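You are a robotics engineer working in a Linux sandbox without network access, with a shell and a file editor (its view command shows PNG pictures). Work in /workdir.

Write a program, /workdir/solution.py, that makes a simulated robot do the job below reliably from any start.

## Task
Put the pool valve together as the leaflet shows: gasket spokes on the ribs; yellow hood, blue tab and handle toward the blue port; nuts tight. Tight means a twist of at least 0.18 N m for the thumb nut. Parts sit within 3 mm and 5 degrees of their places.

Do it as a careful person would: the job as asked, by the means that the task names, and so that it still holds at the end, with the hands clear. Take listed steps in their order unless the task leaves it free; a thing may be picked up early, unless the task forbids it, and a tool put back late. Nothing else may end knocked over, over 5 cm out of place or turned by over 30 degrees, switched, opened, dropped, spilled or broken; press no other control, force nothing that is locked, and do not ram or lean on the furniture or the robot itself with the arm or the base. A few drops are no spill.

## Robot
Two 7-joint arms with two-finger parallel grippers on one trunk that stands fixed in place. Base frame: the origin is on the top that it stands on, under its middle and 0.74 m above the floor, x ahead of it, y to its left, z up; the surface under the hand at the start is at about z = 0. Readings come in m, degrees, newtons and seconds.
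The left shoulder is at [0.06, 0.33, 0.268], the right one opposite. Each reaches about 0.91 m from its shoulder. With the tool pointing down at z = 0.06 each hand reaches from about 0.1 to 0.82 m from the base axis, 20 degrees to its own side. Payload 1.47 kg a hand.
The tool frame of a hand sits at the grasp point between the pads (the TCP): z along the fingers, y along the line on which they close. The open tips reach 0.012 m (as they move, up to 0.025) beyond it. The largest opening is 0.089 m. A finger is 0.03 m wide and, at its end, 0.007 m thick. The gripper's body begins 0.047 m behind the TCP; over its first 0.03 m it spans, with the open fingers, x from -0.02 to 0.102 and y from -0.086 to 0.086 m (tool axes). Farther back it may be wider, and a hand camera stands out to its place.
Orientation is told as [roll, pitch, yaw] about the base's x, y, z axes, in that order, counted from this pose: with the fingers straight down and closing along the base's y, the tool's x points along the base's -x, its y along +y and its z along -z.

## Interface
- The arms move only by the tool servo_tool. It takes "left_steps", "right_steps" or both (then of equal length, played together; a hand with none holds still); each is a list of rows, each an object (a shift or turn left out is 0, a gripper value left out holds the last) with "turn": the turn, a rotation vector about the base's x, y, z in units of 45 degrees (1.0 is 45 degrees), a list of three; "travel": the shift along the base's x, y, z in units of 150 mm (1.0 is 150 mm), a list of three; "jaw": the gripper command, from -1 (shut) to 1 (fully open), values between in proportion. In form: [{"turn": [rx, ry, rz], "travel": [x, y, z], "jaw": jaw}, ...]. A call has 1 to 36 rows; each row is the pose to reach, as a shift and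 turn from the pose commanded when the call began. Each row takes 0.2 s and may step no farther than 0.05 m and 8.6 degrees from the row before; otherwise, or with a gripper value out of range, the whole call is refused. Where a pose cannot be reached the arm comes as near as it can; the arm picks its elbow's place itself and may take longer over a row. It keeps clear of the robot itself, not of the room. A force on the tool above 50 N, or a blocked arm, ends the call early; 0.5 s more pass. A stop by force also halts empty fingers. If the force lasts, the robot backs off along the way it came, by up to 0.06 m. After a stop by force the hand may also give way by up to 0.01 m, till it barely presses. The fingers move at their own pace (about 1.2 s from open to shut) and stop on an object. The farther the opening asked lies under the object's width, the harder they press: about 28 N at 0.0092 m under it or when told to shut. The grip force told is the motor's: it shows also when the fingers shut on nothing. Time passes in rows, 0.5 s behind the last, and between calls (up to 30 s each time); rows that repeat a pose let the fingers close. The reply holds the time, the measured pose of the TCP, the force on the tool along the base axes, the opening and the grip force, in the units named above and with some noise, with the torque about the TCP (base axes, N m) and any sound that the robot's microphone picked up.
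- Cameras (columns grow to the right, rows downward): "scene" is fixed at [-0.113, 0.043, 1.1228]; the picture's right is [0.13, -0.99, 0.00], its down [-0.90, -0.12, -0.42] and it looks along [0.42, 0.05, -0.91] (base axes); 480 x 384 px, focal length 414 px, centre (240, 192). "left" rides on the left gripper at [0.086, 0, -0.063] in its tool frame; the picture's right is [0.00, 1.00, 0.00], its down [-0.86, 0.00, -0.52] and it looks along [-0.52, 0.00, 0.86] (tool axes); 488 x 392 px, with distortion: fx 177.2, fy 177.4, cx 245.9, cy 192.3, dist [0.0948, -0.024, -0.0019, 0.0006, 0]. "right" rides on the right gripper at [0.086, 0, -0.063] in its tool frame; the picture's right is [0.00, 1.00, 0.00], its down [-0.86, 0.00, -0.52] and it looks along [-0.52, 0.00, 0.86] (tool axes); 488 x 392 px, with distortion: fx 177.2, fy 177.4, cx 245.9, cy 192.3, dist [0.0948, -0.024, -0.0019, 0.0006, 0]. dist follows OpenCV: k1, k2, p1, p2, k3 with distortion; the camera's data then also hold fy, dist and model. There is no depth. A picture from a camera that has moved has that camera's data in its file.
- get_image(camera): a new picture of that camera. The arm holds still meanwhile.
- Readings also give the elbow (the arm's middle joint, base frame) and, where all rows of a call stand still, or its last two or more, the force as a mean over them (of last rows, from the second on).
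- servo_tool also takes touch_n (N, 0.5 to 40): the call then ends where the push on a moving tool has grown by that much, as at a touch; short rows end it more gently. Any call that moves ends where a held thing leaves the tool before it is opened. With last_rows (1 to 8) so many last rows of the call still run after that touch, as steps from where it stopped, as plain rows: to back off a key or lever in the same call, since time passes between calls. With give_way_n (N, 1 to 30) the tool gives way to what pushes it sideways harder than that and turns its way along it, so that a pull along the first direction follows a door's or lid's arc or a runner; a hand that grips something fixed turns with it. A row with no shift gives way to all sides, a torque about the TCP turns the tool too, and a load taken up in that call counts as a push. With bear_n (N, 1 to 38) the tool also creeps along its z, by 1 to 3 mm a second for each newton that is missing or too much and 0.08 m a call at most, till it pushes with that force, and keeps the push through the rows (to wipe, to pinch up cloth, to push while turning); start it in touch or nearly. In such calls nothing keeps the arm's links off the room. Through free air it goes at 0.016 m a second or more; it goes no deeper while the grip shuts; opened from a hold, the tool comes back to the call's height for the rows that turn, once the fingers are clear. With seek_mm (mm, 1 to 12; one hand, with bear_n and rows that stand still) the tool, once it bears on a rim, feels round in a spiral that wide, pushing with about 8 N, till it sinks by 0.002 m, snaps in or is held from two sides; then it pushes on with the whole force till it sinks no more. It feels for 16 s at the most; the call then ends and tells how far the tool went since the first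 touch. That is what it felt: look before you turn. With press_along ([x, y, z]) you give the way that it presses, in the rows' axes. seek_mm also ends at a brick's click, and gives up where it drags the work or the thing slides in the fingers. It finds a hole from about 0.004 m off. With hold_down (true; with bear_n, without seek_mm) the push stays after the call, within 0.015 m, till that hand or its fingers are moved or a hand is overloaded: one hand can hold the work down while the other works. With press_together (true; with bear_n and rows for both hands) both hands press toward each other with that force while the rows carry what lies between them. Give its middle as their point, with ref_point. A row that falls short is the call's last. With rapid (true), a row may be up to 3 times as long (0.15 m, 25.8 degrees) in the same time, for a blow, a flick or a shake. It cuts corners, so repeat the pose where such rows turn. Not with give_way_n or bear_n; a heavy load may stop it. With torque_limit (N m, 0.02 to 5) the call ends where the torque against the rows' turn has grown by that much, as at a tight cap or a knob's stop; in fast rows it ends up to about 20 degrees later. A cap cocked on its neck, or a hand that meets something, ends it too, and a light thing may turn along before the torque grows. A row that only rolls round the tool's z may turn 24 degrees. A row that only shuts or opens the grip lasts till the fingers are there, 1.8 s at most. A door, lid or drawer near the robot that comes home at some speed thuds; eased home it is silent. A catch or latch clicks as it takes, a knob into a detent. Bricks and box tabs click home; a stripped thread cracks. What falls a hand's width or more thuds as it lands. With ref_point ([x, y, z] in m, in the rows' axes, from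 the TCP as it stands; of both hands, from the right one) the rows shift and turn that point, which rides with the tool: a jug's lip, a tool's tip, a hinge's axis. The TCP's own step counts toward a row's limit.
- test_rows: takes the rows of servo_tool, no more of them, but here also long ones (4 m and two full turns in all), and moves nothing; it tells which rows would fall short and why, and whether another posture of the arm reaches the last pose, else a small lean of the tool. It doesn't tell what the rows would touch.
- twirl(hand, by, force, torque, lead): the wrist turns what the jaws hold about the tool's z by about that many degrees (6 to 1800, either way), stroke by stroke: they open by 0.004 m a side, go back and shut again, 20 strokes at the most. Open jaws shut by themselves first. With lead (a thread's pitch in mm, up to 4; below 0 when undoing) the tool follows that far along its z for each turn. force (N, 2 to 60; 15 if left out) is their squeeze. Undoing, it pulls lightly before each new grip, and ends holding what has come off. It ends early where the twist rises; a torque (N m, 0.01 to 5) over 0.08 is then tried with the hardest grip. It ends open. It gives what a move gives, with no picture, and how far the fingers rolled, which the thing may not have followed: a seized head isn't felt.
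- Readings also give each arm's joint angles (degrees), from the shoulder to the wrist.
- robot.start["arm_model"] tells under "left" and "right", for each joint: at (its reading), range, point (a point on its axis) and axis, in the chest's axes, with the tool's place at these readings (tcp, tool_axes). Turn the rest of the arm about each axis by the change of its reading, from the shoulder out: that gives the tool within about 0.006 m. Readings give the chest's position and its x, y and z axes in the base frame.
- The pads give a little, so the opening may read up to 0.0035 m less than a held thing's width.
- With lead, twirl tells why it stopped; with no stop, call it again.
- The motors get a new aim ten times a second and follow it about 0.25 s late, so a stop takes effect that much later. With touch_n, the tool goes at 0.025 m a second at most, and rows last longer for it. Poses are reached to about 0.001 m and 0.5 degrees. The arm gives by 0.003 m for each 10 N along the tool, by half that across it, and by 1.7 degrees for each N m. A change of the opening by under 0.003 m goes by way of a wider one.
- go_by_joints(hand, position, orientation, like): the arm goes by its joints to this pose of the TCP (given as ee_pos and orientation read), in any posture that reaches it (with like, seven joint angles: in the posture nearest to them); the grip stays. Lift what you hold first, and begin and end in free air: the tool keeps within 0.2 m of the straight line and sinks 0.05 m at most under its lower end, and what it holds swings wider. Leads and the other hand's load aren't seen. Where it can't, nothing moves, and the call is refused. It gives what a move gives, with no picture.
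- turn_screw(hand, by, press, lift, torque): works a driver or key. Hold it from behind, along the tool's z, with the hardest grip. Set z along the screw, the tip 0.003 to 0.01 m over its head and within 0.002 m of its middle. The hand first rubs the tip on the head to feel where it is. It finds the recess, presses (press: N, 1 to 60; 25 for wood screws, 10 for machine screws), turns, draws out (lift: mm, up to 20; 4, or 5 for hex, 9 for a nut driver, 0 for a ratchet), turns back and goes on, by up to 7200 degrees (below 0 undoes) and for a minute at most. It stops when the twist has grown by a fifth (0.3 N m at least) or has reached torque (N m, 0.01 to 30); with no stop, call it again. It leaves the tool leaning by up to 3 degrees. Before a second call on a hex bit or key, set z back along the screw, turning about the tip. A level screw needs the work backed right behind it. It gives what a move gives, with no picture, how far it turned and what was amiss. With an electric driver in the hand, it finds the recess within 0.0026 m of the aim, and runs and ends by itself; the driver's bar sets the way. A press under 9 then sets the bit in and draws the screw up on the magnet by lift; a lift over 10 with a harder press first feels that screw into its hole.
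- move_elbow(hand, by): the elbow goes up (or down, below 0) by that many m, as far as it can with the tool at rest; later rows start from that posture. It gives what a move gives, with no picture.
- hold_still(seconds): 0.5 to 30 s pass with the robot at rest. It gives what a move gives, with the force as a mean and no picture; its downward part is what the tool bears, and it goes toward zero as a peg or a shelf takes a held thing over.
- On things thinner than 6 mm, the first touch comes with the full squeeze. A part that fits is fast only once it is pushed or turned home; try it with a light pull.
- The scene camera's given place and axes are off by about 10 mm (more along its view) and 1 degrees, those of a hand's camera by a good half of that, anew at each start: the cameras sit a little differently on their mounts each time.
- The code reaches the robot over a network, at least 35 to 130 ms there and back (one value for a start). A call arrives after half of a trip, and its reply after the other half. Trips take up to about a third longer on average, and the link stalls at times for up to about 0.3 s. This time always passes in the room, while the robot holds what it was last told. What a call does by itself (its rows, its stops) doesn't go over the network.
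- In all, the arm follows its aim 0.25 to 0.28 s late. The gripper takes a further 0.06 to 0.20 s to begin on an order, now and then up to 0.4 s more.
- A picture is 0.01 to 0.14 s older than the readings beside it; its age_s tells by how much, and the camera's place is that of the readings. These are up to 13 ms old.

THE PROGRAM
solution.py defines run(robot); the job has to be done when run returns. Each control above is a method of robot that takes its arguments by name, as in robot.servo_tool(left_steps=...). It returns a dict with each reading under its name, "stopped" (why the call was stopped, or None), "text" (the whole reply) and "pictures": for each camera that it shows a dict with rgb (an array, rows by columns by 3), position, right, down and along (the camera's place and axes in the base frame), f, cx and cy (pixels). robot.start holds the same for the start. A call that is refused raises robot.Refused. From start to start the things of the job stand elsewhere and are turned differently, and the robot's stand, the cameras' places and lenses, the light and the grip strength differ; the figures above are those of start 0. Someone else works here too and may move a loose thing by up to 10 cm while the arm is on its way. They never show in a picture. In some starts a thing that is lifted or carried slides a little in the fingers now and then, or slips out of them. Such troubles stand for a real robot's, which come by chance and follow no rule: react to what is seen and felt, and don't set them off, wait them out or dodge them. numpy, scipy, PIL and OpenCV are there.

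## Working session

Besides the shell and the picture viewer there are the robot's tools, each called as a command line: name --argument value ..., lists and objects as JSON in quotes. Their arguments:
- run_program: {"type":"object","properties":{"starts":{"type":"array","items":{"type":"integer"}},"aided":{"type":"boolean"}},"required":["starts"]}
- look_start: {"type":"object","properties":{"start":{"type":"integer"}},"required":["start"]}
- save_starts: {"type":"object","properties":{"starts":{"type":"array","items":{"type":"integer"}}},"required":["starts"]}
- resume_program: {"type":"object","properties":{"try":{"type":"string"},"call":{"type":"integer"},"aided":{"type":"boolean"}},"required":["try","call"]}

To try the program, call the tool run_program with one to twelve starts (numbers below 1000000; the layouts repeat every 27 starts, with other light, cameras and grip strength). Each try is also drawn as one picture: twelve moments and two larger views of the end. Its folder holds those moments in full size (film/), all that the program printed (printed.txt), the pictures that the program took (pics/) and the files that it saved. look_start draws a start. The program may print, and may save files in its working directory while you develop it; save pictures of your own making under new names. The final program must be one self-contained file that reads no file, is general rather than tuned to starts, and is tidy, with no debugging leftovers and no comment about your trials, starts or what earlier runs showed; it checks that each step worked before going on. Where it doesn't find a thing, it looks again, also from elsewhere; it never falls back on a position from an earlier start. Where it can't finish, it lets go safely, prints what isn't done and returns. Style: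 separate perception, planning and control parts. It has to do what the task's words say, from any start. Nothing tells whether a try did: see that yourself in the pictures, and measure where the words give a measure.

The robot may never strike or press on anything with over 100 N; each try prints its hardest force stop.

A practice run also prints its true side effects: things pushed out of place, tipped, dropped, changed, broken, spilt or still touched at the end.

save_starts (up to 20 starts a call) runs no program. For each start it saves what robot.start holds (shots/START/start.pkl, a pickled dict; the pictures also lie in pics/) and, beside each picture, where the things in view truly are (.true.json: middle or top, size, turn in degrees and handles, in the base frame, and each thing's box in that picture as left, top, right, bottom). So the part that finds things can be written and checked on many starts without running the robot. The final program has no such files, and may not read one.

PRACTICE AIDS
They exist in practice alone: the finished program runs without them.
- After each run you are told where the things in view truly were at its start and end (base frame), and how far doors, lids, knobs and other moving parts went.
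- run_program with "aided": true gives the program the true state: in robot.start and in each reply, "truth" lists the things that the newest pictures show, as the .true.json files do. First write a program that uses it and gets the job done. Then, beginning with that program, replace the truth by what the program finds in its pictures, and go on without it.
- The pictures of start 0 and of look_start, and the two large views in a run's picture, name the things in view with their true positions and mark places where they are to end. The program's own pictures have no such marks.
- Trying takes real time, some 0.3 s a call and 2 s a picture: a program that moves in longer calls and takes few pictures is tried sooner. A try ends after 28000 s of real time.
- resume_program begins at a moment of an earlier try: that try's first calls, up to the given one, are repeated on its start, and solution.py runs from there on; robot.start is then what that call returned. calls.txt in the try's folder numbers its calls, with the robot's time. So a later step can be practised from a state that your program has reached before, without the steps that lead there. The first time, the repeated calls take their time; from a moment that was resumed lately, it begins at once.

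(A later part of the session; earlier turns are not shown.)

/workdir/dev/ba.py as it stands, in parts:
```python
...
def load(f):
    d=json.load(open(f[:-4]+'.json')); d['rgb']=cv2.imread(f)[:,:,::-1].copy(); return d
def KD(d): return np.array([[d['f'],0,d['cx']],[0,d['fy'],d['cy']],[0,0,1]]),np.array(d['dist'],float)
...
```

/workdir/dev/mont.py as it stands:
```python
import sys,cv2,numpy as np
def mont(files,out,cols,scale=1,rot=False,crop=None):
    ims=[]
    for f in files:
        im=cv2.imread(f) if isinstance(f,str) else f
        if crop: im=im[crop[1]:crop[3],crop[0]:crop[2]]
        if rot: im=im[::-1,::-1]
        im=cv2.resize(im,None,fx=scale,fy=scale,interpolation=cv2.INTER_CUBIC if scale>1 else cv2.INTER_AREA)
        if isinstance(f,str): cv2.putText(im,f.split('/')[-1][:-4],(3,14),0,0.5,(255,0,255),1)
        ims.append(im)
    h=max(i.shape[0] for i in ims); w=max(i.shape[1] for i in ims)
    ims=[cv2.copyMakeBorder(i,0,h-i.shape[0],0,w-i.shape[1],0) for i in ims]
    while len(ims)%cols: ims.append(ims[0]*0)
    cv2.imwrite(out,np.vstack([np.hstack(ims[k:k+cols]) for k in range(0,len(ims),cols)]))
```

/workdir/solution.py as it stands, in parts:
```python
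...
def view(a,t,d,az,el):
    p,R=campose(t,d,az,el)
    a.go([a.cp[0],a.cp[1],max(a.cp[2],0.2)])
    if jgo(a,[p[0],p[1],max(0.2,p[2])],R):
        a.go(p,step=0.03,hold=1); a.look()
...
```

View /tmp/a.png

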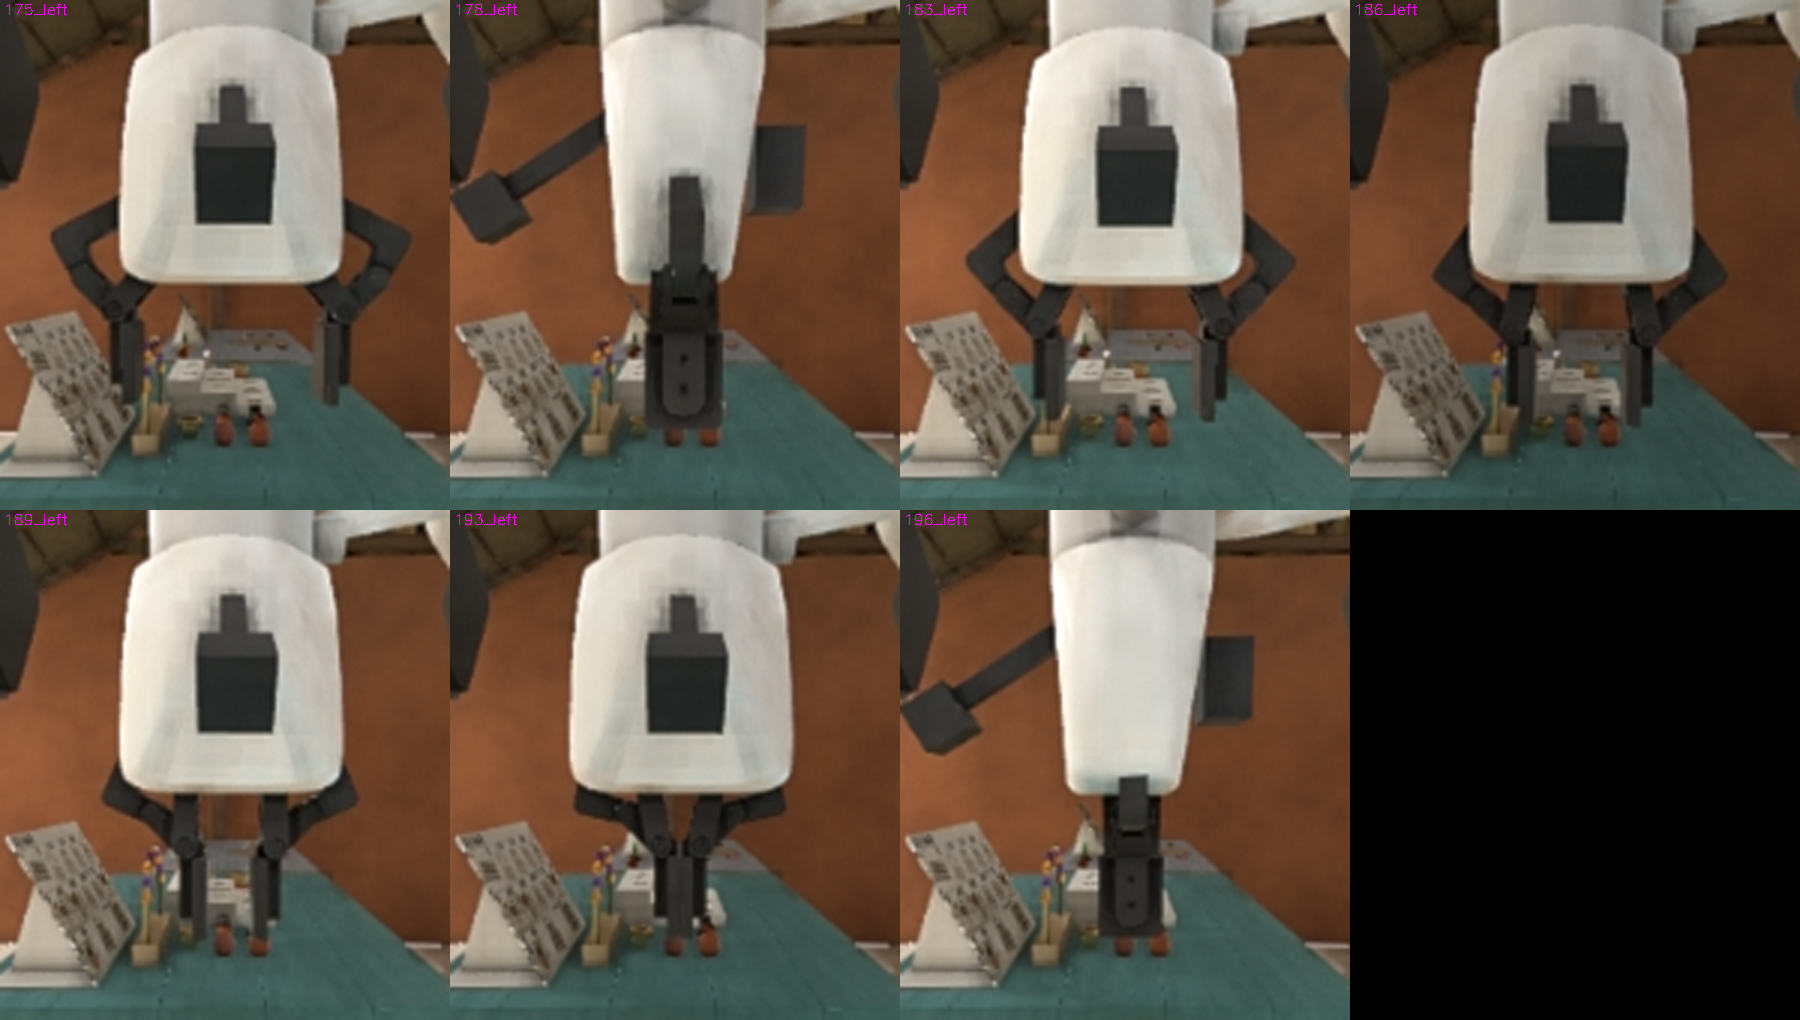

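View /tmp/b.png

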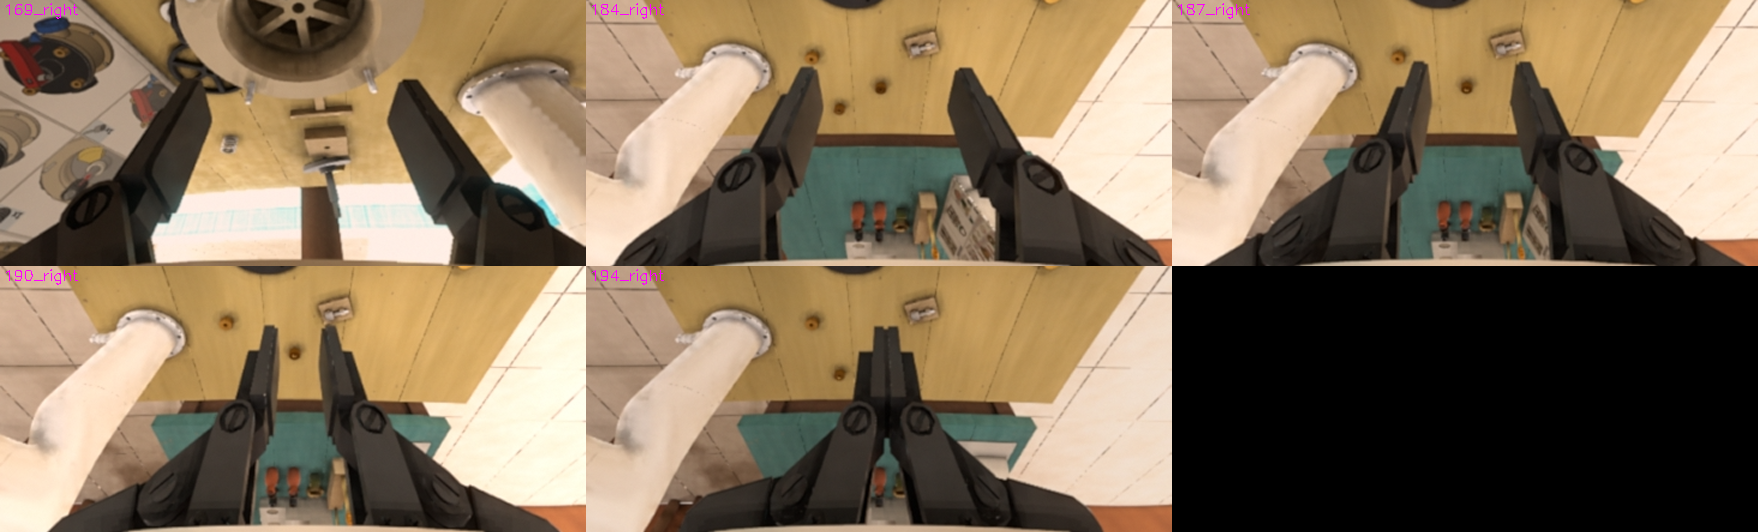

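```bash
mkdir -p /workdir/src && cd /workdir && cat > src/a_geometry.py <<'EOF'
from functools import lru_cache

import cv2
import numpy as np
from scipy.spatial import ConvexHull
from scipy.spatial.transform import Rotation

# ======================================================================================
# Geometry: poses and solids
# ======================================================================================

MM = 0.001
X, Y, Z = np.eye(3)


def unit(v):
    return v / np.maximum(np.linalg.norm(v, axis=-1, keepdims=True), 1e-12)


def rotation(axis, degrees):
    return Rotation.from_rotvec(unit(np.asarray(axis, float)) * np.radians(degrees)).as_matrix()


def turn_between(a, b):
    """Rotation vector in degrees that takes the orientation a to b."""
    return Rotation.from_matrix(b @ a.T).as_rotvec(degrees=True)


def angle_between(a, b):
    return np.degrees(np.arctan2(np.linalg.norm(np.cross(a, b)), np.dot(a, b)))


def wrap(degrees, period=360.0):
    return (degrees + period / 2) % period - period / 2


class Pose:
    """A rigid placement; `a @ b` chains two, and `a(points)` maps points."""

    def __init__(self, p=(0, 0, 0), R=np.eye(3)):
        self.p, self.R = np.array(p, float), np.array(R, float)

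    def __matmul__(self, other):
        return Pose(self(other.p), self.R @ other.R)

    def __call__(self, points):
        return np.asarray(points) @ self.R.T + self.p

    @property
    def inv(self):
        return Pose(-self.R.T @ self.p, self.R.T)

    @property
    def yaw(self):
        return np.degrees(np.arctan2(self.R[1, 0], self.R[0, 0]))

    @property
    def tilt(self):
        return angle_between(self.R[:, 2], Z)

    def shifted(self, by):
        return Pose(self.p + by, self.R)

    def turned(self, R, about=None):
        about = self.p if about is None else about
        return Pose(about + R @ (self.p - about), R @ self.R)

    def nudged(self, step):
        """Shifted by step[:3] and turned about its own origin by step[3:] (radians)."""
        return Pose(self.p + step[:3], Rotation.from_rotvec(step[3:]).as_matrix() @ self.R)


def upright(x, y, z=0.0, yaw=0.0):
    return Pose((x, y, z), rotation(Z, yaw))


class Solid:
    """A convex piece of a shape, given in mm; a colour of None cuts it away."""

    def __init__(self, corners, colour, lines=None, barrel=None):
        self.corners, self.colour, self.barrel = np.asarray(corners, float) * MM, colour, barrel
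        hull = ConvexHull(self.corners)
        keep = np.unique(hull.equations.round(6), axis=0, return_index=True)[1]
        self.planes = hull.equations[keep]
        self.lines = self.creases(hull) if lines is None else lines

    def creases(self, hull):
        lines = []
        for i, face in enumerate(hull.simplices):
            for j in hull.neighbors[i]:
                if j > i and hull.equations[i, :3] @ hull.equations[j, :3] < 0.97:
                    a, b = self.corners[np.intersect1d(face, hull.simplices[j])]
                    count = max(2, int(np.linalg.norm(b - a) / (2.5 * MM)))
                    along = (np.arange(count)[:, None] + 0.5) / count
                    lines.append((a + along * (b - a), np.tile(unit(b - a), (count, 1))))
        return lines


def block(x, y, z, colour, yaw=0.0):
    return Solid(np.array([(a, b, c) for a in x for b in y for c in z]) @ rotation(Z, yaw).T, colour)


def prism(outline, z, colour):
    return Solid([(a, b, c) for a, b in outline for c in z], colour)


def barrel(radius, z, colour, at=(0, 0, 0), axis=Z):
    """A cylinder, or with two radii a cone, from z[0] to z[1] along an axis through `at`."""
    radii, at, axis = np.broadcast_to(radius, 2), np.asarray(at, float), np.asarray(axis, float)
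    u = unit(np.cross(axis, Z if abs(axis[2]) < 0.9 else Y))

    def ring(count):
        a = np.linspace(0, 2 * np.pi, count, endpoint=False)[:, None]
        return np.cos(a) * u + np.sin(a) * np.cross(axis, u)

    sides = 12 if radii.max() < 6 else 24 if radii.max() < 30 else 48
    grow = 1 / np.cos(np.pi / sides) if colour is None else 1
    corners = [at + h * axis + r * grow * ring(sides) for r, h in zip(radii, z)]
    rim = ring(sides * 2)
    lines = [((at + h * axis + r * rim) * MM, np.cross(axis, rim)) for r, h in zip(radii, z)]
    ends = [(at + h * axis) * MM for h in z]
    return Solid(np.vstack(corners), colour, lines, (ends, radii * MM, axis))


class Shape:
    """Solids added and cut away in order, with the edges that a camera can see on them."""

    def __init__(self, *solids):
        self.solids = solids
        self.planes = np.vstack([s.planes for s in solids]).astype(np.float32)
        sizes = [len(s.planes) for s in solids]
        self.firsts = np.cumsum([0] + sizes[:-1])
        self.filled = np.array([s.colour is not None for s in solids])
        self.inward = np.repeat(np.where(self.filled, 1, -1), sizes).astype(np.float32)
        self.corners = np.vstack([s.corners for s in solids if s.colour])
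        self.middle = (self.corners.min(0) + self.corners.max(0)) / 2
        self.radius = np.linalg.norm(self.corners - self.middle, axis=1).max()
        self._edges = None

    def distance(self, points):
        """A lower bound of the distance to the surface, negative inside."""
        heights = self.planes[:, :3] @ np.asarray(points, np.float32).T + self.planes[:, 3:]
        result = np.full(len(points), np.inf)
        for first, solid in zip(self.firsts, self.solids):
            d = heights[first:first + len(solid.planes)].max(0)
            result = np.minimum(result, d) if solid.colour else np.maximum(result, -d)
        return result

    def cast(self, eye, rays, shrink=0.0):
        """Per ray the multiple of it at which it first meets the shape, and the solid met."""
        height = (self.planes[:, :3] @ eye + self.planes[:, 3] + shrink * self.inward).astype(np.float32)
        slope = np.asarray(rays, np.float32) @ self.planes[:, :3].T
        slope[slope == 0] = 1e-12
        cross = -height / slope
        enter = np.maximum.reduceat(np.where(slope < 0, cross, -1e9), self.firsts, axis=1)
        leave = np.minimum.reduceat(np.where(slope > 0, cross, 1e9), self.firsts, axis=1)
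        probe = np.where(self.filled, enter, leave) + 1e-5
        owner = np.full(probe.shape, -1)
        for k in range(len(self.solids)):
            within = (enter[:, k, None] < probe) & (probe < leave[:, k, None])
            owner[within] = k if self.filled[k] else -1
        probe[(owner < 0) | (probe < 0)] = np.inf
        rows, first = np.arange(len(probe)), probe.argmin(1)
        return probe[rows, first], np.where(np.isfinite(probe[rows, first]), owner[rows, first], -1)

    def is_crease(self, points, tangents):
        side = unit(np.cross(tangents, (0.31, 0.53, 0.79)))
        a = np.linspace(0, 2 * np.pi, 24, endpoint=False)[:, None, None]
        around = points + 0.9 * MM * (np.cos(a) * side + np.sin(a) * np.cross(tangents, side))
        filled = (self.distance(around.reshape(-1, 3)) < 0).reshape(24, -1).mean(0)
        return (filled > 0.04) & (filled < 0.41) | (filled > 0.66) & (filled < 0.88)

    def outline(self, eye):
        """Points and tangents of the creases and of the barrels' sides as seen from `eye`."""
        if self._edges is None:
            points, tangents = (np.vstack(v) for v in zip(*[l for s in self.solids for l in s.lines]))
            keep = self.is_crease(points, tangents)
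            self._edges = points[keep], tangents[keep]
        sides = [line for s in self.solids if s.barrel and s.colour for line in barrel_sides(*s.barrel, eye)]
        if not sides:
            return self._edges
        points, tangents = (np.vstack(v) for v in zip(*sides))
        keep = np.abs(self.distance(points)) < 0.4 * MM
        return np.vstack([self._edges[0], points[keep]]), np.vstack([self._edges[1], tangents[keep]])


def barrel_sides(ends, radii, axis, eye):
    """The two lines along which a barrel's wall turns away from the eye."""
    length = np.linalg.norm(ends[1] - ends[0])
    up = (eye - ends[0]) @ axis
    out = eye - ends[0] - up * axis
    cosine = (radii[0] + (radii[1] - radii[0]) * up / length) / max(np.linalg.norm(out), 1e-9)
    count = int(length / (2 * MM))
    if abs(cosine) >= 1 or count < 2:
        return []
    along, lines = (np.arange(count)[:, None] + 0.5) / count, []
    for sign in (1, -1):
        radial = cosine * unit(out) + sign * np.sqrt(1 - cosine ** 2) * np.cross(axis, unit(out))
        a, b = ends[0] + radii[0] * radial, ends[1] + radii[1] * radial
        lines.append((a + along * (b - a), np.tile(unit(b - a), (count, 1))))
    return lines

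EOF
cat > dev/tri.py <<'EOF'
import sys; sys.path.append('/workdir/dev')
from ba import *
MOUNT={'left':[3.49e-3,-4.67e-3,-6.56e-3,-0.731,0.307,-0.183],'right':[-2.56e-3,1.55e-3,2.49e-3,0.816,0.151,-0.29]}
def cam(name,run='runs/005_start16'):
    d=load(f'{run}/pics/{name}.png'); m=np.array(MOUNT[name.split('_')[1]])
    R=np.array([d['right'],d['down'],d['along']]).T
    d['p']=np.array(d['position'])+R@m[:3]; d['R']=R@Rot.from_rotvec(m[3:],degrees=True).as_matrix(); return d
def ortho(d,o,u,v,hu,hv,res=0.00025,grid=0.01):
    a=np.arange(-hu,hu,res); b=np.arange(hv,-hv,-res)
    P=np.array(o)+a[None,:,None]*np.array(u)+b[:,None,None]*np.array(v)
    c=(P-d['p'])@d['R']; K,D=KD(d)
    uv=cv2.projectPoints(c.reshape(-1,3),np.zeros(3),np.zeros(3),K,D)[0].reshape(len(b),len(a),2).astype(np.float32)
    im=cv2.remap(d['rgb'][:,:,::-1].copy(),uv[...,0],uv[...,1],cv2.INTER_CUBIC)
    im=(255*(im/255.)**0.7).astype(np.uint8)
    for i in range(-20,21):
        for j in range(-20,21):
            x=int(round((i*grid+hu)/res)); y=int(round((hv-j*grid)/res))
            cv2.circle(im,(x,y),2 if i*j==0 else 1,(255,255,0) if (i%5 or j%5) else (255,0,255),-1)
    return im
EOF
python3 -c "
import sys;sys.path.append('dev');from mont import *;from tri import *
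ims=[]
for z in (0.08,0.04):
  for n in ('084_left','060_left','165_right'):
    ims.append(ortho(cam(n),[0.34,0.1,z],[1,0,0],[0,1,0],0.1,0.1,0.00035))
mont(ims,'/tmp/a.png',3)
"
```

```text
(no output)
```

View /tmp/a.png

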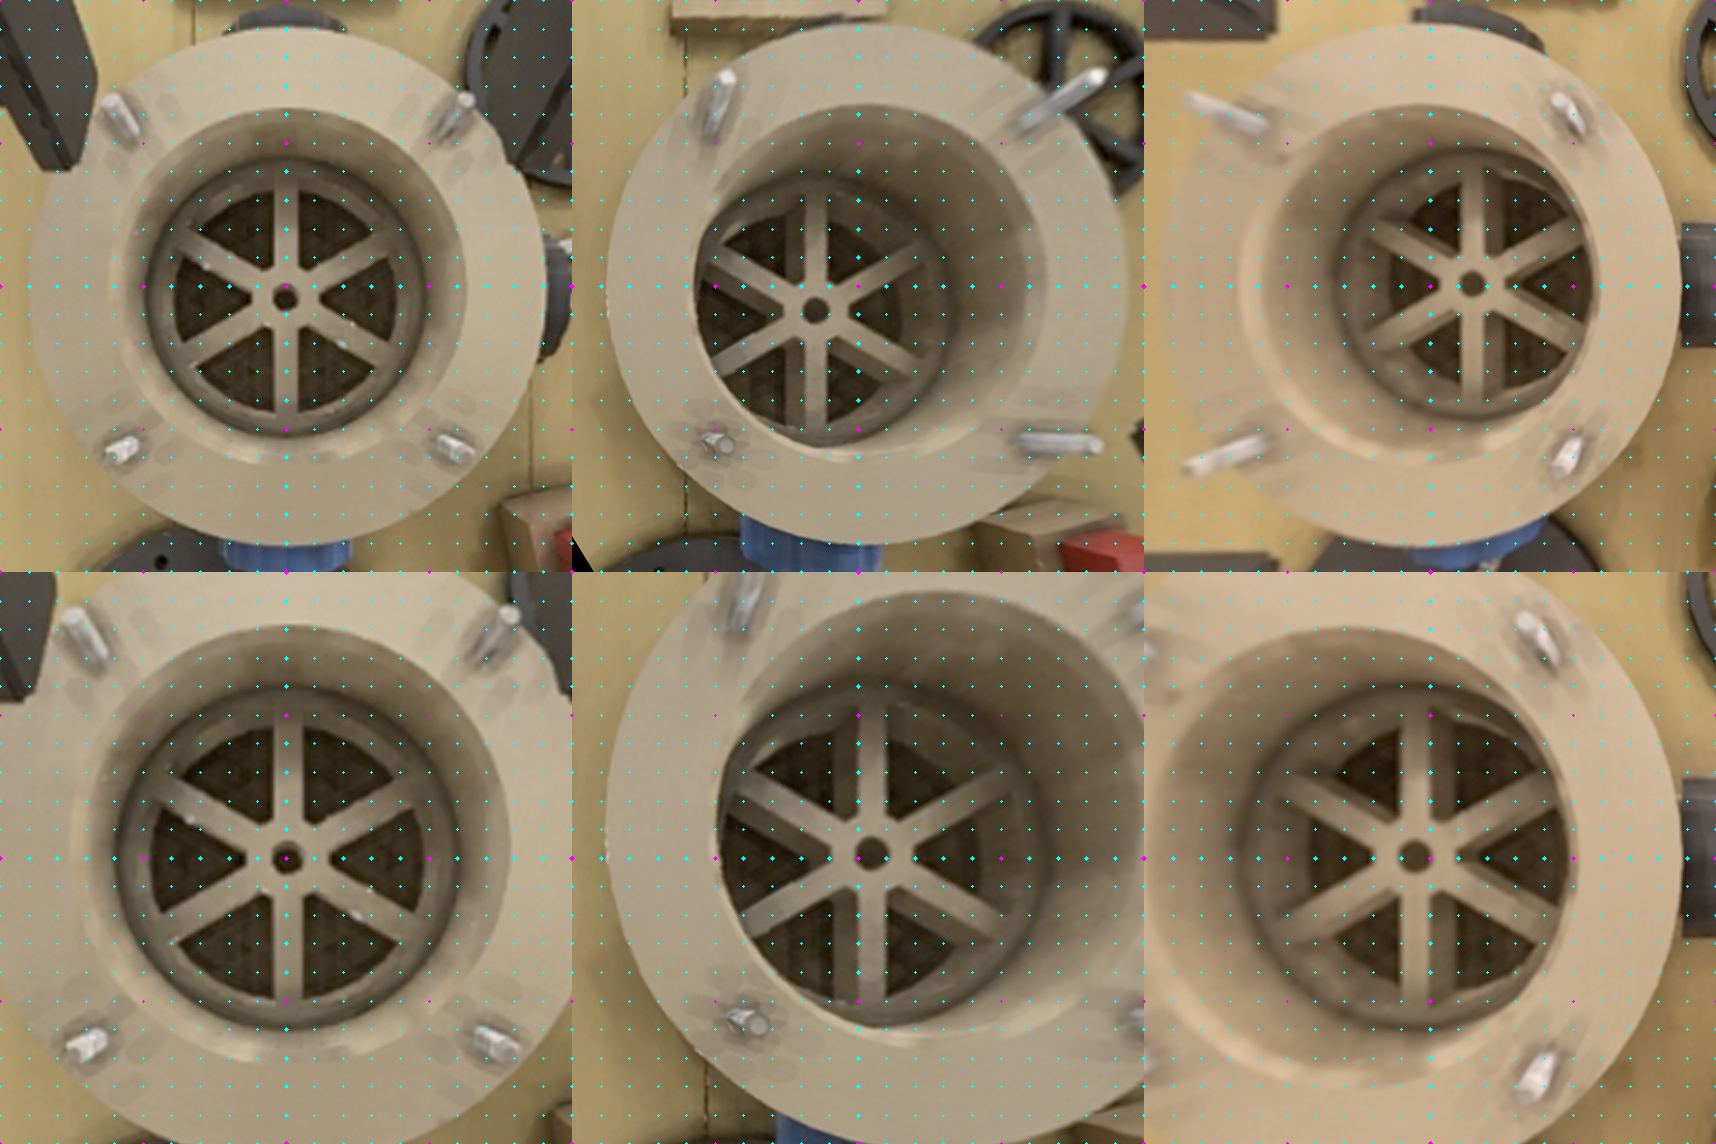

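```bash
cd /workdir && cat > src/c_view.py <<'EOF'

# ======================================================================================
# Perception: pictures, and fitting shapes to them
# ======================================================================================


class Mount:
    """How a hand camera truly sits, relative to where its pictures say that it is."""

    def __init__(self):
        self.offset = Pose()


class View:
    """One picture of a hand camera, with the pose and opening of that hand."""

    def __init__(self, picture, mount, tool, gap):
        self.image = np.asarray(picture["rgb"], np.float32)
        self.told = Pose(picture["position"], Rotation.from_matrix(
            np.array([picture["right"], picture["down"], picture["along"]]).T).as_matrix())
        self.focal = np.array([picture["f"], picture.get("fy", picture["f"])])
        self.centre = np.array([picture["cx"], picture["cy"]]) - 0.5
        self.lens = picture.get("dist", [0.0] * 5)
        self.size = np.array(self.image.shape[1::-1])
        self.mount, self.tool, self.gap = mount, tool, gap

    @property
    def camera(self):
        return self.told @ self.mount.offset

    def project(self, points, camera=None):
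        """Pixels of base-frame points; those out of the lens's field land far outside."""
        camera = camera or self.camera
        local = (points - camera.p) @ camera.R
        depth = np.maximum(local[..., 2], 1e-4)
        x, y = local[..., 0] / depth, local[..., 1] / depth
        r2 = np.minimum(x * x + y * y, 3.5)
        k1, k2, p1, p2, k3 = self.lens
        radial = 1 + r2 * (k1 + r2 * (k2 + r2 * k3))
        bent = np.stack([x * radial + 2 * p1 * x * y + p2 * (r2 + 2 * x * x),
                         y * radial + 2 * p2 * x * y + p1 * (r2 + 2 * y * y)], -1)
        return np.where((r2 < 3.5)[..., None], bent * self.focal + self.centre, -1e3)

    def contains(self, pixels, border=2):
        return ((pixels > border) & (pixels < self.size - 1 - border)).all(-1)

    def hidden(self, points, screens=()):
        """Which points lie behind the own gripper or one of the (shape, pose) screens."""
        eye, result = self.camera.p, np.zeros(len(points), bool)
        rays = points - eye
        for shape, pose, shrink in [(fingers(round(self.gap, 3)), self.tool, -0.7 * MM)] + [
                (shape, pose, 0.2 * MM) for shape, pose in screens]:
            centre = pose(shape.middle) - eye
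            near = ~result & (np.linalg.norm(np.cross(unit(rays), centre), axis=1) < shape.radius)
            if near.any():
                reach = shape.cast(pose.inv(eye), rays[near] @ pose.R, shrink)[0]
                result[near] = reach < 0.995
        return result


def sample(image, pixels):
    """Bilinear samples of an image at an array of pixels."""
    flat = pixels.reshape(-1, 2).astype(np.float32)
    width = 1024
    padded = np.zeros((-(-max(len(flat), 1) // width) * width, 2), np.float32)
    padded[:len(flat)] = flat
    values = cv2.remap(image, padded.reshape(-1, width, 2), None, cv2.INTER_LINEAR, borderMode=cv2.BORDER_REPLICATE)
    return values.reshape(-1, *image.shape[2:])[:len(flat)].reshape(*pixels.shape[:-1], *image.shape[2:])


class Trace:
    """The edges of a shape that one view should show, and the contrast found across them."""

    STEP = 0.5

    def __init__(self, shape, pose, view, screens, reach):
        self.view = view
        eye = pose.inv(view.camera.p)
        points, tangents = shape.outline(eye)
        keep = np.flatnonzero(view.contains(view.project(pose(points))))
        if len(keep):
            keep = keep[shape.cast(eye, points[keep] - eye, 0.15 * MM)[0] > 0.99]
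            keep = keep[~view.hidden(pose(points[keep]), screens)]
        pixels = view.project(pose(points[keep]))
        along = view.project(pose(points[keep] + MM * tangents[keep])) - pixels
        long_enough = np.linalg.norm(along, axis=1) > 0.1
        self.index = keep[long_enough]
        self.points, self.pixels, along = points[self.index], pixels[long_enough], unit(along[long_enough])
        self.normals = along @ [[0, 1], [-1, 0]]
        steps = np.arange(-reach - 1, reach + 1.01, self.STEP)
        across = self.pixels[:, None] + steps[:, None] * self.normals[:, None]
        profile = sum(sample(view.image, across + s * along[:, None]) for s in (-1, 0, 1)) / 3
        change = np.linalg.norm(profile[:, 2:] - profile[:, :-2], axis=2)
        self.contrast = change / np.sqrt(profile.mean((1, 2))[:, None] + 30)
        self.offsets = steps[1:-1]

    def errors(self, pose, camera=None):
        """How far the shape's edges at this pose lie from where the trace was laid."""
        return ((self.view.project(pose(self.points), camera) - self.pixels) * self.normals).sum(1)

    def match(self, expected, spread):
        """Per point the offset of the strongest edge near the expected one, and its weight."""
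        c = self.contrast
        left, middle, right = c[:, :-2], c[:, 1:-1], c[:, 2:]
        apart = (self.offsets[1:-1] - expected[:, None]) / spread
        merit = np.where((middle >= left) & (middle > right), np.sqrt(middle) * np.exp(-0.5 * apart ** 2), 0)
        rows, best = np.arange(len(c)), merit.argmax(1)
        a, b, d = left[rows, best], middle[rows, best], right[rows, best]
        found = self.offsets[1:-1][best] + self.STEP * np.clip(0.5 * (d - a) / (2 * b - a - d + 1e-9), -1, 1)
        return found, np.where(merit[rows, best] > 0, b ** 2 / (b ** 2 + 1.2 ** 2), 0)


def slopes(function, count=6, step=1e-5):
    base = function(np.zeros(count))
    return base, np.stack([(function(step * e) - base) / step for e in np.eye(count)], 1)

EOF
cat > src/b_models.py <<'EOF'

# ======================================================================================
# Models: the gripper and the things on the table (mm)
# ======================================================================================


def tip_reach(gap):
    """How far the finger tips stand beyond the TCP at this opening."""
    return np.sqrt(0.055 ** 2 - (gap / 2 - 0.009) ** 2) - 0.0299


def link(a, b, radius, half_width):
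    turns = np.radians(np.arange(0, 360, 45))
    return Solid([(x, y + radius * np.cos(t), z + radius * np.sin(t))
                  for x in (-half_width, half_width) for y, z in (a, b) for t in turns], "dark")


@lru_cache(maxsize=None)
def fingers(gap):
    inner, tip, solids = gap / 2 / MM, tip_reach(gap) / MM, []
    for s in (-1, 1):
        joint, elbow = (s * (inner + 11), tip - 46), (s * (inner + 26), tip - 61)
        solids += [block((-15.5, 15.5), (s * inner, s * (inner + 6.5)), (tip - 39, tip), "dark"),
                   block((-9, 9), (s * (inner + 5), s * (inner + 12.5)), (tip - 46, tip - 9), "dark"),
                   link(joint, (s * 20, -76), 7.5, 15), link(joint, elbow, 7, 7), link(elbow, (s * 35, -91), 7, 7)]
    return Shape(*solids, block((-20, 20), (-50, 50), (-80, -47), "white"))

EOF
cat > dev/eng.py <<'EOF'
import glob,json,sys
sys.path.append('/workdir/dev')
for _f in sorted(glob.glob('/workdir/src/[a-z]_*.py')): exec(compile(open(_f).read(),_f,'exec'))
from mont import mont
CAM_IN_TOOL=Pose((0.0862,0,-0.063),np.array([[0,1,0],[-0.8552,0,-0.5183],[-0.5183,0,0.8552]]).T)
def loadpic(f):
    d=json.load(open(f[:-4]+'.json')); d['rgb']=cv2.imread(f)[:,:,::-1].copy(); return d
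def loadview(f,mount,gap=0.0889):
    v=View(loadpic(f),mount,None,gap); v.tool=v.told@CAM_IN_TOOL.inv; v.name=f.split('/')[-1][:-4]; return v
def overlay(v,items,scale=5,pad=12,box=None,gamma=0.8,rot=True):
    T=[Trace(s,p,v,[],2) for s,p in items]; px=np.vstack([t.pixels for t in T])
    if box is None:
        if not len(px): return np.zeros((50,50,3),np.uint8)
        box=[*np.maximum(px.min(0)-pad,0).astype(int),*np.minimum(px.max(0)+pad,v.size).astype(int)]
    im=(255*(v.image[box[1]:box[3],box[0]:box[2],::-1]/255)**gamma).astype(np.uint8)
    if scale>50: scale=scale/max(im.shape)
    im=cv2.resize(im,None,fx=scale,fy=scale,interpolation=cv2.INTER_CUBIC)
    for p in px:
        q=((p-box[:2]+0.5)*scale-0.5); cv2.circle(im,tuple((q*16).astype(int)),14,(0,255,0),-1,cv2.LINE_AA,4)
    return im[::-1,::-1].copy() if rot else im
def allpoints(shape,eye,counts=None):
    L=[l for s in shape.solids for l in s.lines]
    return L
def measure(build,par,pose,views,free_par=(),free_pose=range(6),mounts=(),spreads=(3,2,1.5,1,0.7,0.7),verbose=True,screens=()):
    """dimension fit: parameter derivative by sdf-free nearest-edge displacement"""
    from scipy.spatial import cKDTree
    par=dict(par); free_pose=list(free_pose)
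    for sp in spreads:
        shape=build(**par); alts=[build(**{**par,k:par[k]+0.05}) for k in free_par]
        A=[];B=[];W=[];per=[]
        for v in views:
            t=Trace(shape,pose,v,screens,3*sp+1)
            if len(t.points)<5: continue
            e,Jp=slopes(lambda s:t.errors(pose.nudged(s))); cols=[Jp[:,free_pose]]
            for m in mounts:
                cols.append(slopes(lambda s:t.errors(pose,v.told@m.offset.nudged(s)))[1] if v.mount is m else np.zeros((len(e),6)))
            eye=pose.inv(v.camera.p)
            for a in alts:
                P,T=a.outline(eye); d,i=cKDTree(P).query(t.points); dd=P[i]-t.points; dd-=T[i]*(dd*T[i]).sum(1)[:,None]; dd[np.linalg.norm(dd,axis=1)>2e-4]=0
                cols.append((((v.project(pose(t.points+dd))-t.pixels)*t.normals).sum(1)/0.05)[:,None])
            f,w=t.match(e,sp); r=f-e; w=w/(1+(r/(0.5*sp))**2)
            A.append(np.hstack(cols));B.append(r);W.append(w); per.append((v.name,len(r),round(w.mean(),2),round(np.sqrt((w*r*r).sum()/w.sum()),2)))
        A=np.vstack(A);B=np.hstack(B);W=np.hstack(W); H=A.T@(A*W[:,None]); n=len(free_pose)+6*len(mounts)
        H+=np.diag(np.r_[np.full(n,1e-1),np.full(len(free_par),0.05)]); x=np.linalg.solve(H,A.T@(W*B)); sd=0.3*np.sqrt(np.diag(np.linalg.inv(H)))
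        s=np.zeros(6); s[free_pose]=x[:len(free_pose)]; pose=pose.nudged(s)
        for i,m in enumerate(mounts): m.offset=m.offset.nudged(x[len(free_pose)+6*i:][:6])
        for k,dx in zip(free_par,x[n:]): par[k]+=float(np.clip(dx,-2,2))
    if verbose:
        print(per); print('pose',(pose.p*1e3).round(2),'yaw %.2f tilt %.2f'%(pose.yaw,pose.tilt))
        print(', '.join('%s=%.2f(%.2f)'%(k,par[k],s) for k,s in zip(free_par,sd[n:])))
        for m in mounts: print('mount',(m.offset.p*1e3).round(2),turn_between(np.eye(3),m.offset.R).round(3))
    return par,pose
def mk(x):
    m=Mount(); m.offset=Pose().nudged(np.r_[np.array(x[:3])*1e-3,np.radians(x[3:])]); return m
EOF
cat > dev/m_body.py <<'EOF'
from eng import *
ML=mk([3.49,-4.67,-6.56,-0.731,0.307,-0.183]); MR=mk([-2.56,1.55,2.49,0.816,0.151,-0.29])
def V(*n): return [loadview(f'/workdir/runs/005_start16/pics/{x}.png',ML if 'left' in x else MR) for x in n]
def body(R=88.5,top=82,bore=58,cham=62,chz=4,rib=31,w=5,hub=14,hole=6,ring=50,sr=76,st=102,sw=3,fl=10,wall=66,pr=25,p0=88,p1=110,pz=45,base=10):
    s=[barrel(R,(0,base),'beige'),barrel(wall,(1,top-1),'beige'),barrel(R,(top-fl,top),'beige'),barrel(bore,(rib,top+1),None),barrel((bore,cham+(cham-bore)/chz),(top-chz,top+1),None),barrel(ring,(10,rib+1),None)]
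    s+=[block((-55,55),(-w,w),(9,rib),'beige',a) for a in (0,60,120)]+[barrel(hub,(9,rib),'beige'),barrel(hole,(12,rib+1),None)]
    for a in (45,135,225,315): s.append(barrel(sw,(top-1,st),'steel',sr*np.array([np.cos(np.radians(a)),np.sin(np.radians(a)),0])))
    for ax,c in ((X,'blue'),(Y,'dark'),(-X,'dark')): s+=[barrel(pr,(p0,p1),c,(0,0,pz),ax)]
    return Shape(*s)
if __name__=='__main__':
    import inspect,time
    par={k:v.default for k,v in inspect.signature(body).parameters.items()}
    vs=V('060_left','065_left','069_left','074_left','079_left','084_left','160_right','165_right','169_right')
    pose=upright(0.34,0.1,0,-90); t=time.time()
    par,pose=measure(body,par,pose,vs,['R','top','cham','rib','w','hub','hole','ring','sr','st','sw'],[0,1,5],[ML,MR])
    print(time.time()-t)
    vs+=V('055_left','102_right','050_left')
    mont([overlay(v,[(body(**par),pose)],560) for v in (vs[0],vs[4],vs[7],*vs[9:])],'/tmp/a.png',3)
EOF
cd dev; python3 m_body.py
```

```text
[('060_left', 800, np.float64(0.32), np.float64(0.36)), ('065_left', 850, np.float64(0.26), np.float64(0.4)), ('069_left', 855, np.float64(0.31), np.float64(0.36)), ('074_left', 824, np.float64(0.28), np.float64(0.39)), ('079_left', 810, np.float64(0.32), np.float64(0.31)), ('084_left', 824, np.float64(0.34), np.float64(0.36)), ('160_right', 784, np.float64(0.21), np.float64(0.48)), ('165_right', 831, np.float64(0.26), np.float64(0.39)), ('169_right', 810, np.float64(0.17), np.float64(0.53))]
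pose [340.29  99.64   0.  ] yaw -89.98 tilt 0.00
R=88.46(0.02), top=85.54(0.05), cham=62.00(1.34), rib=31.36(0.06), w=4.94(0.02), hub=14.37(0.07), hole=4.69(0.16), ring=51.49(0.06), sr=75.47(0.02), st=102.87(0.06), sw=2.97(0.01)
mount [ 3.21 -3.17 -7.73] [-0.319  0.286 -0.095]
mount [-2.64  1.    1.42] [ 0.81   0.174 -0.44 ]
10.711885452270508
```

View /tmp/a.png

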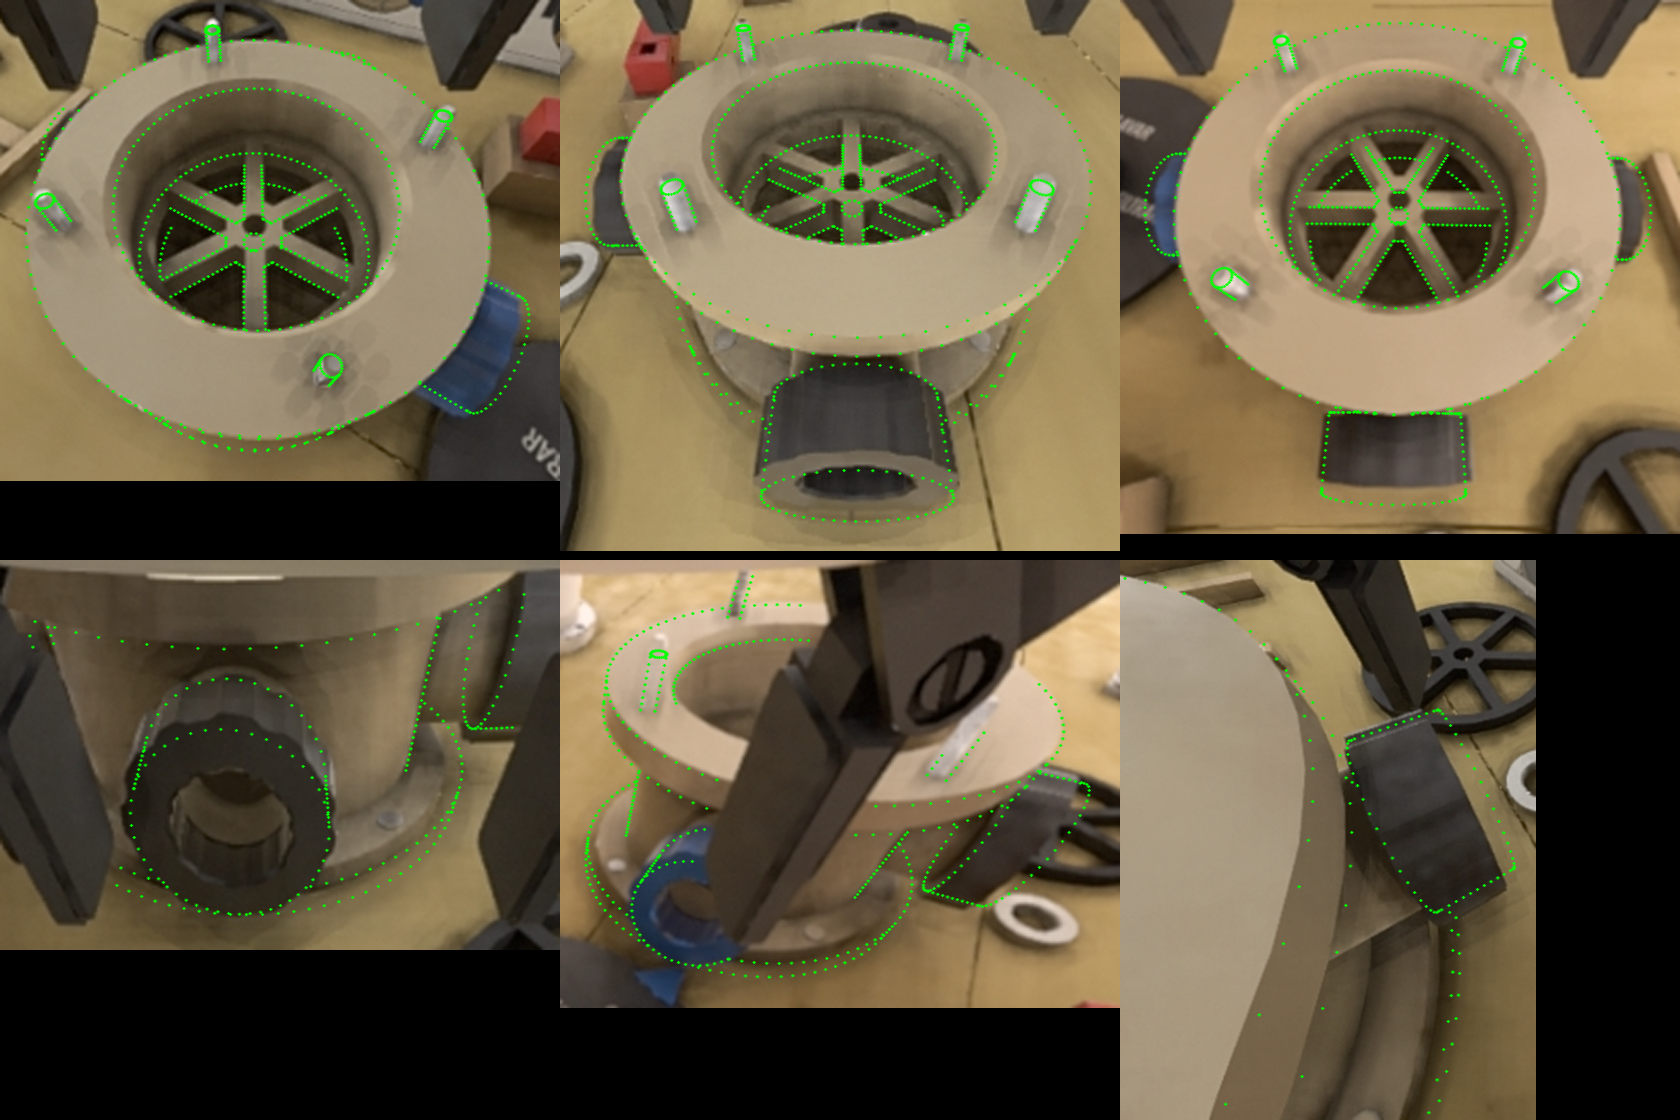

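```bash
cd /workdir/dev; sed -i 's/b \*\* 2 + 1.2 \*\* 2/b ** 2 + 0.8 ** 2/' ../src/c_view.py; sed -i 's/round(w.mean(),2),round(np.sqrt((w\*r\*r).sum()\/w.sum()),2)/float(round(w.mean(),2)),float(round(np.sqrt((w*r*r).sum()\/w.sum()),2))/' eng.py
python3 - <<'EOF'
s=open('m_body.py').read()
s=s.replace("R=88.5,top=82,bore=58,cham=62,chz=4,rib=31,w=5,hub=14,hole=6,ring=50,sr=76,st=102,sw=3,fl=10,wall=66,pr=25,p0=88,p1=110,pz=45,base=10","R=88,top=86,bore=58,cham=61,chz=5,rib=50,w=4.5,hub=13,hole=5,ring=50,sr=75.5,st=108,sw=3,fl=10,wall=66,pr=26,p0=87,p1=105,pz=45,base=8,BR=85")
s=s.replace("barrel(R,(0,base)","barrel(BR,(0,base)").replace("'st','sw']","'st','sw','bore','fl','wall','pr','p0','p1','pz','base','BR']").replace("    vs+=V('055_left','102_right','050_left')\n","").replace("    pose=upright","    vs+=V('055_left','102_right','050_left','092_right','097_right','121_right')\n    pose=upright").replace("*vs[9:])","*vs[9:12])")
open('m_body.py','w').write(s)
EOF
python3 m_body.py
```

```text
[('060_left', 714, 0.44, 0.35), ('065_left', 777, 0.41, 0.37), ('069_left', 793, 0.4, 0.38), ('074_left', 733, 0.41, 0.38), ('079_left', 762, 0.5, 0.29), ('084_left', 776, 0.49, 0.3), ('160_right', 698, 0.35, 0.41), ('165_right', 765, 0.38, 0.38), ('169_right', 765, 0.34, 0.41), ('055_left', 240, 0.36, 0.37), ('102_right', 451, 0.37, 0.36), ('050_left', 115, 0.19, 0.58), ('092_right', 146, 0.3, 0.44), ('097_right', 144, 0.39, 0.36), ('121_right', 260, 0.43, 0.33)]
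pose [340.3   99.75   0.  ] yaw -90.14 tilt 0.00
R=87.68(0.01), top=85.88(0.04), cham=61.00(1.34), rib=51.00(0.05), w=4.54(0.01), hub=13.50(0.04), hole=7.27(0.14), ring=51.47(0.06), sr=74.97(0.02), st=106.72(0.05), sw=2.58(0.01), bore=58.02(0.02), fl=10.27(0.04), wall=65.16(0.06), pr=27.48(0.02), p0=87.52(0.02), p1=105.56(0.02), pz=42.76(0.05), base=6.10(0.12), BR=83.62(0.03)
mount [ 3.91 -3.76 -6.45] [-0.558  0.055 -0.088]
mount [-2.62  0.91  2.61] [ 0.783  0.081 -0.21 ]
21.099613428115845
```

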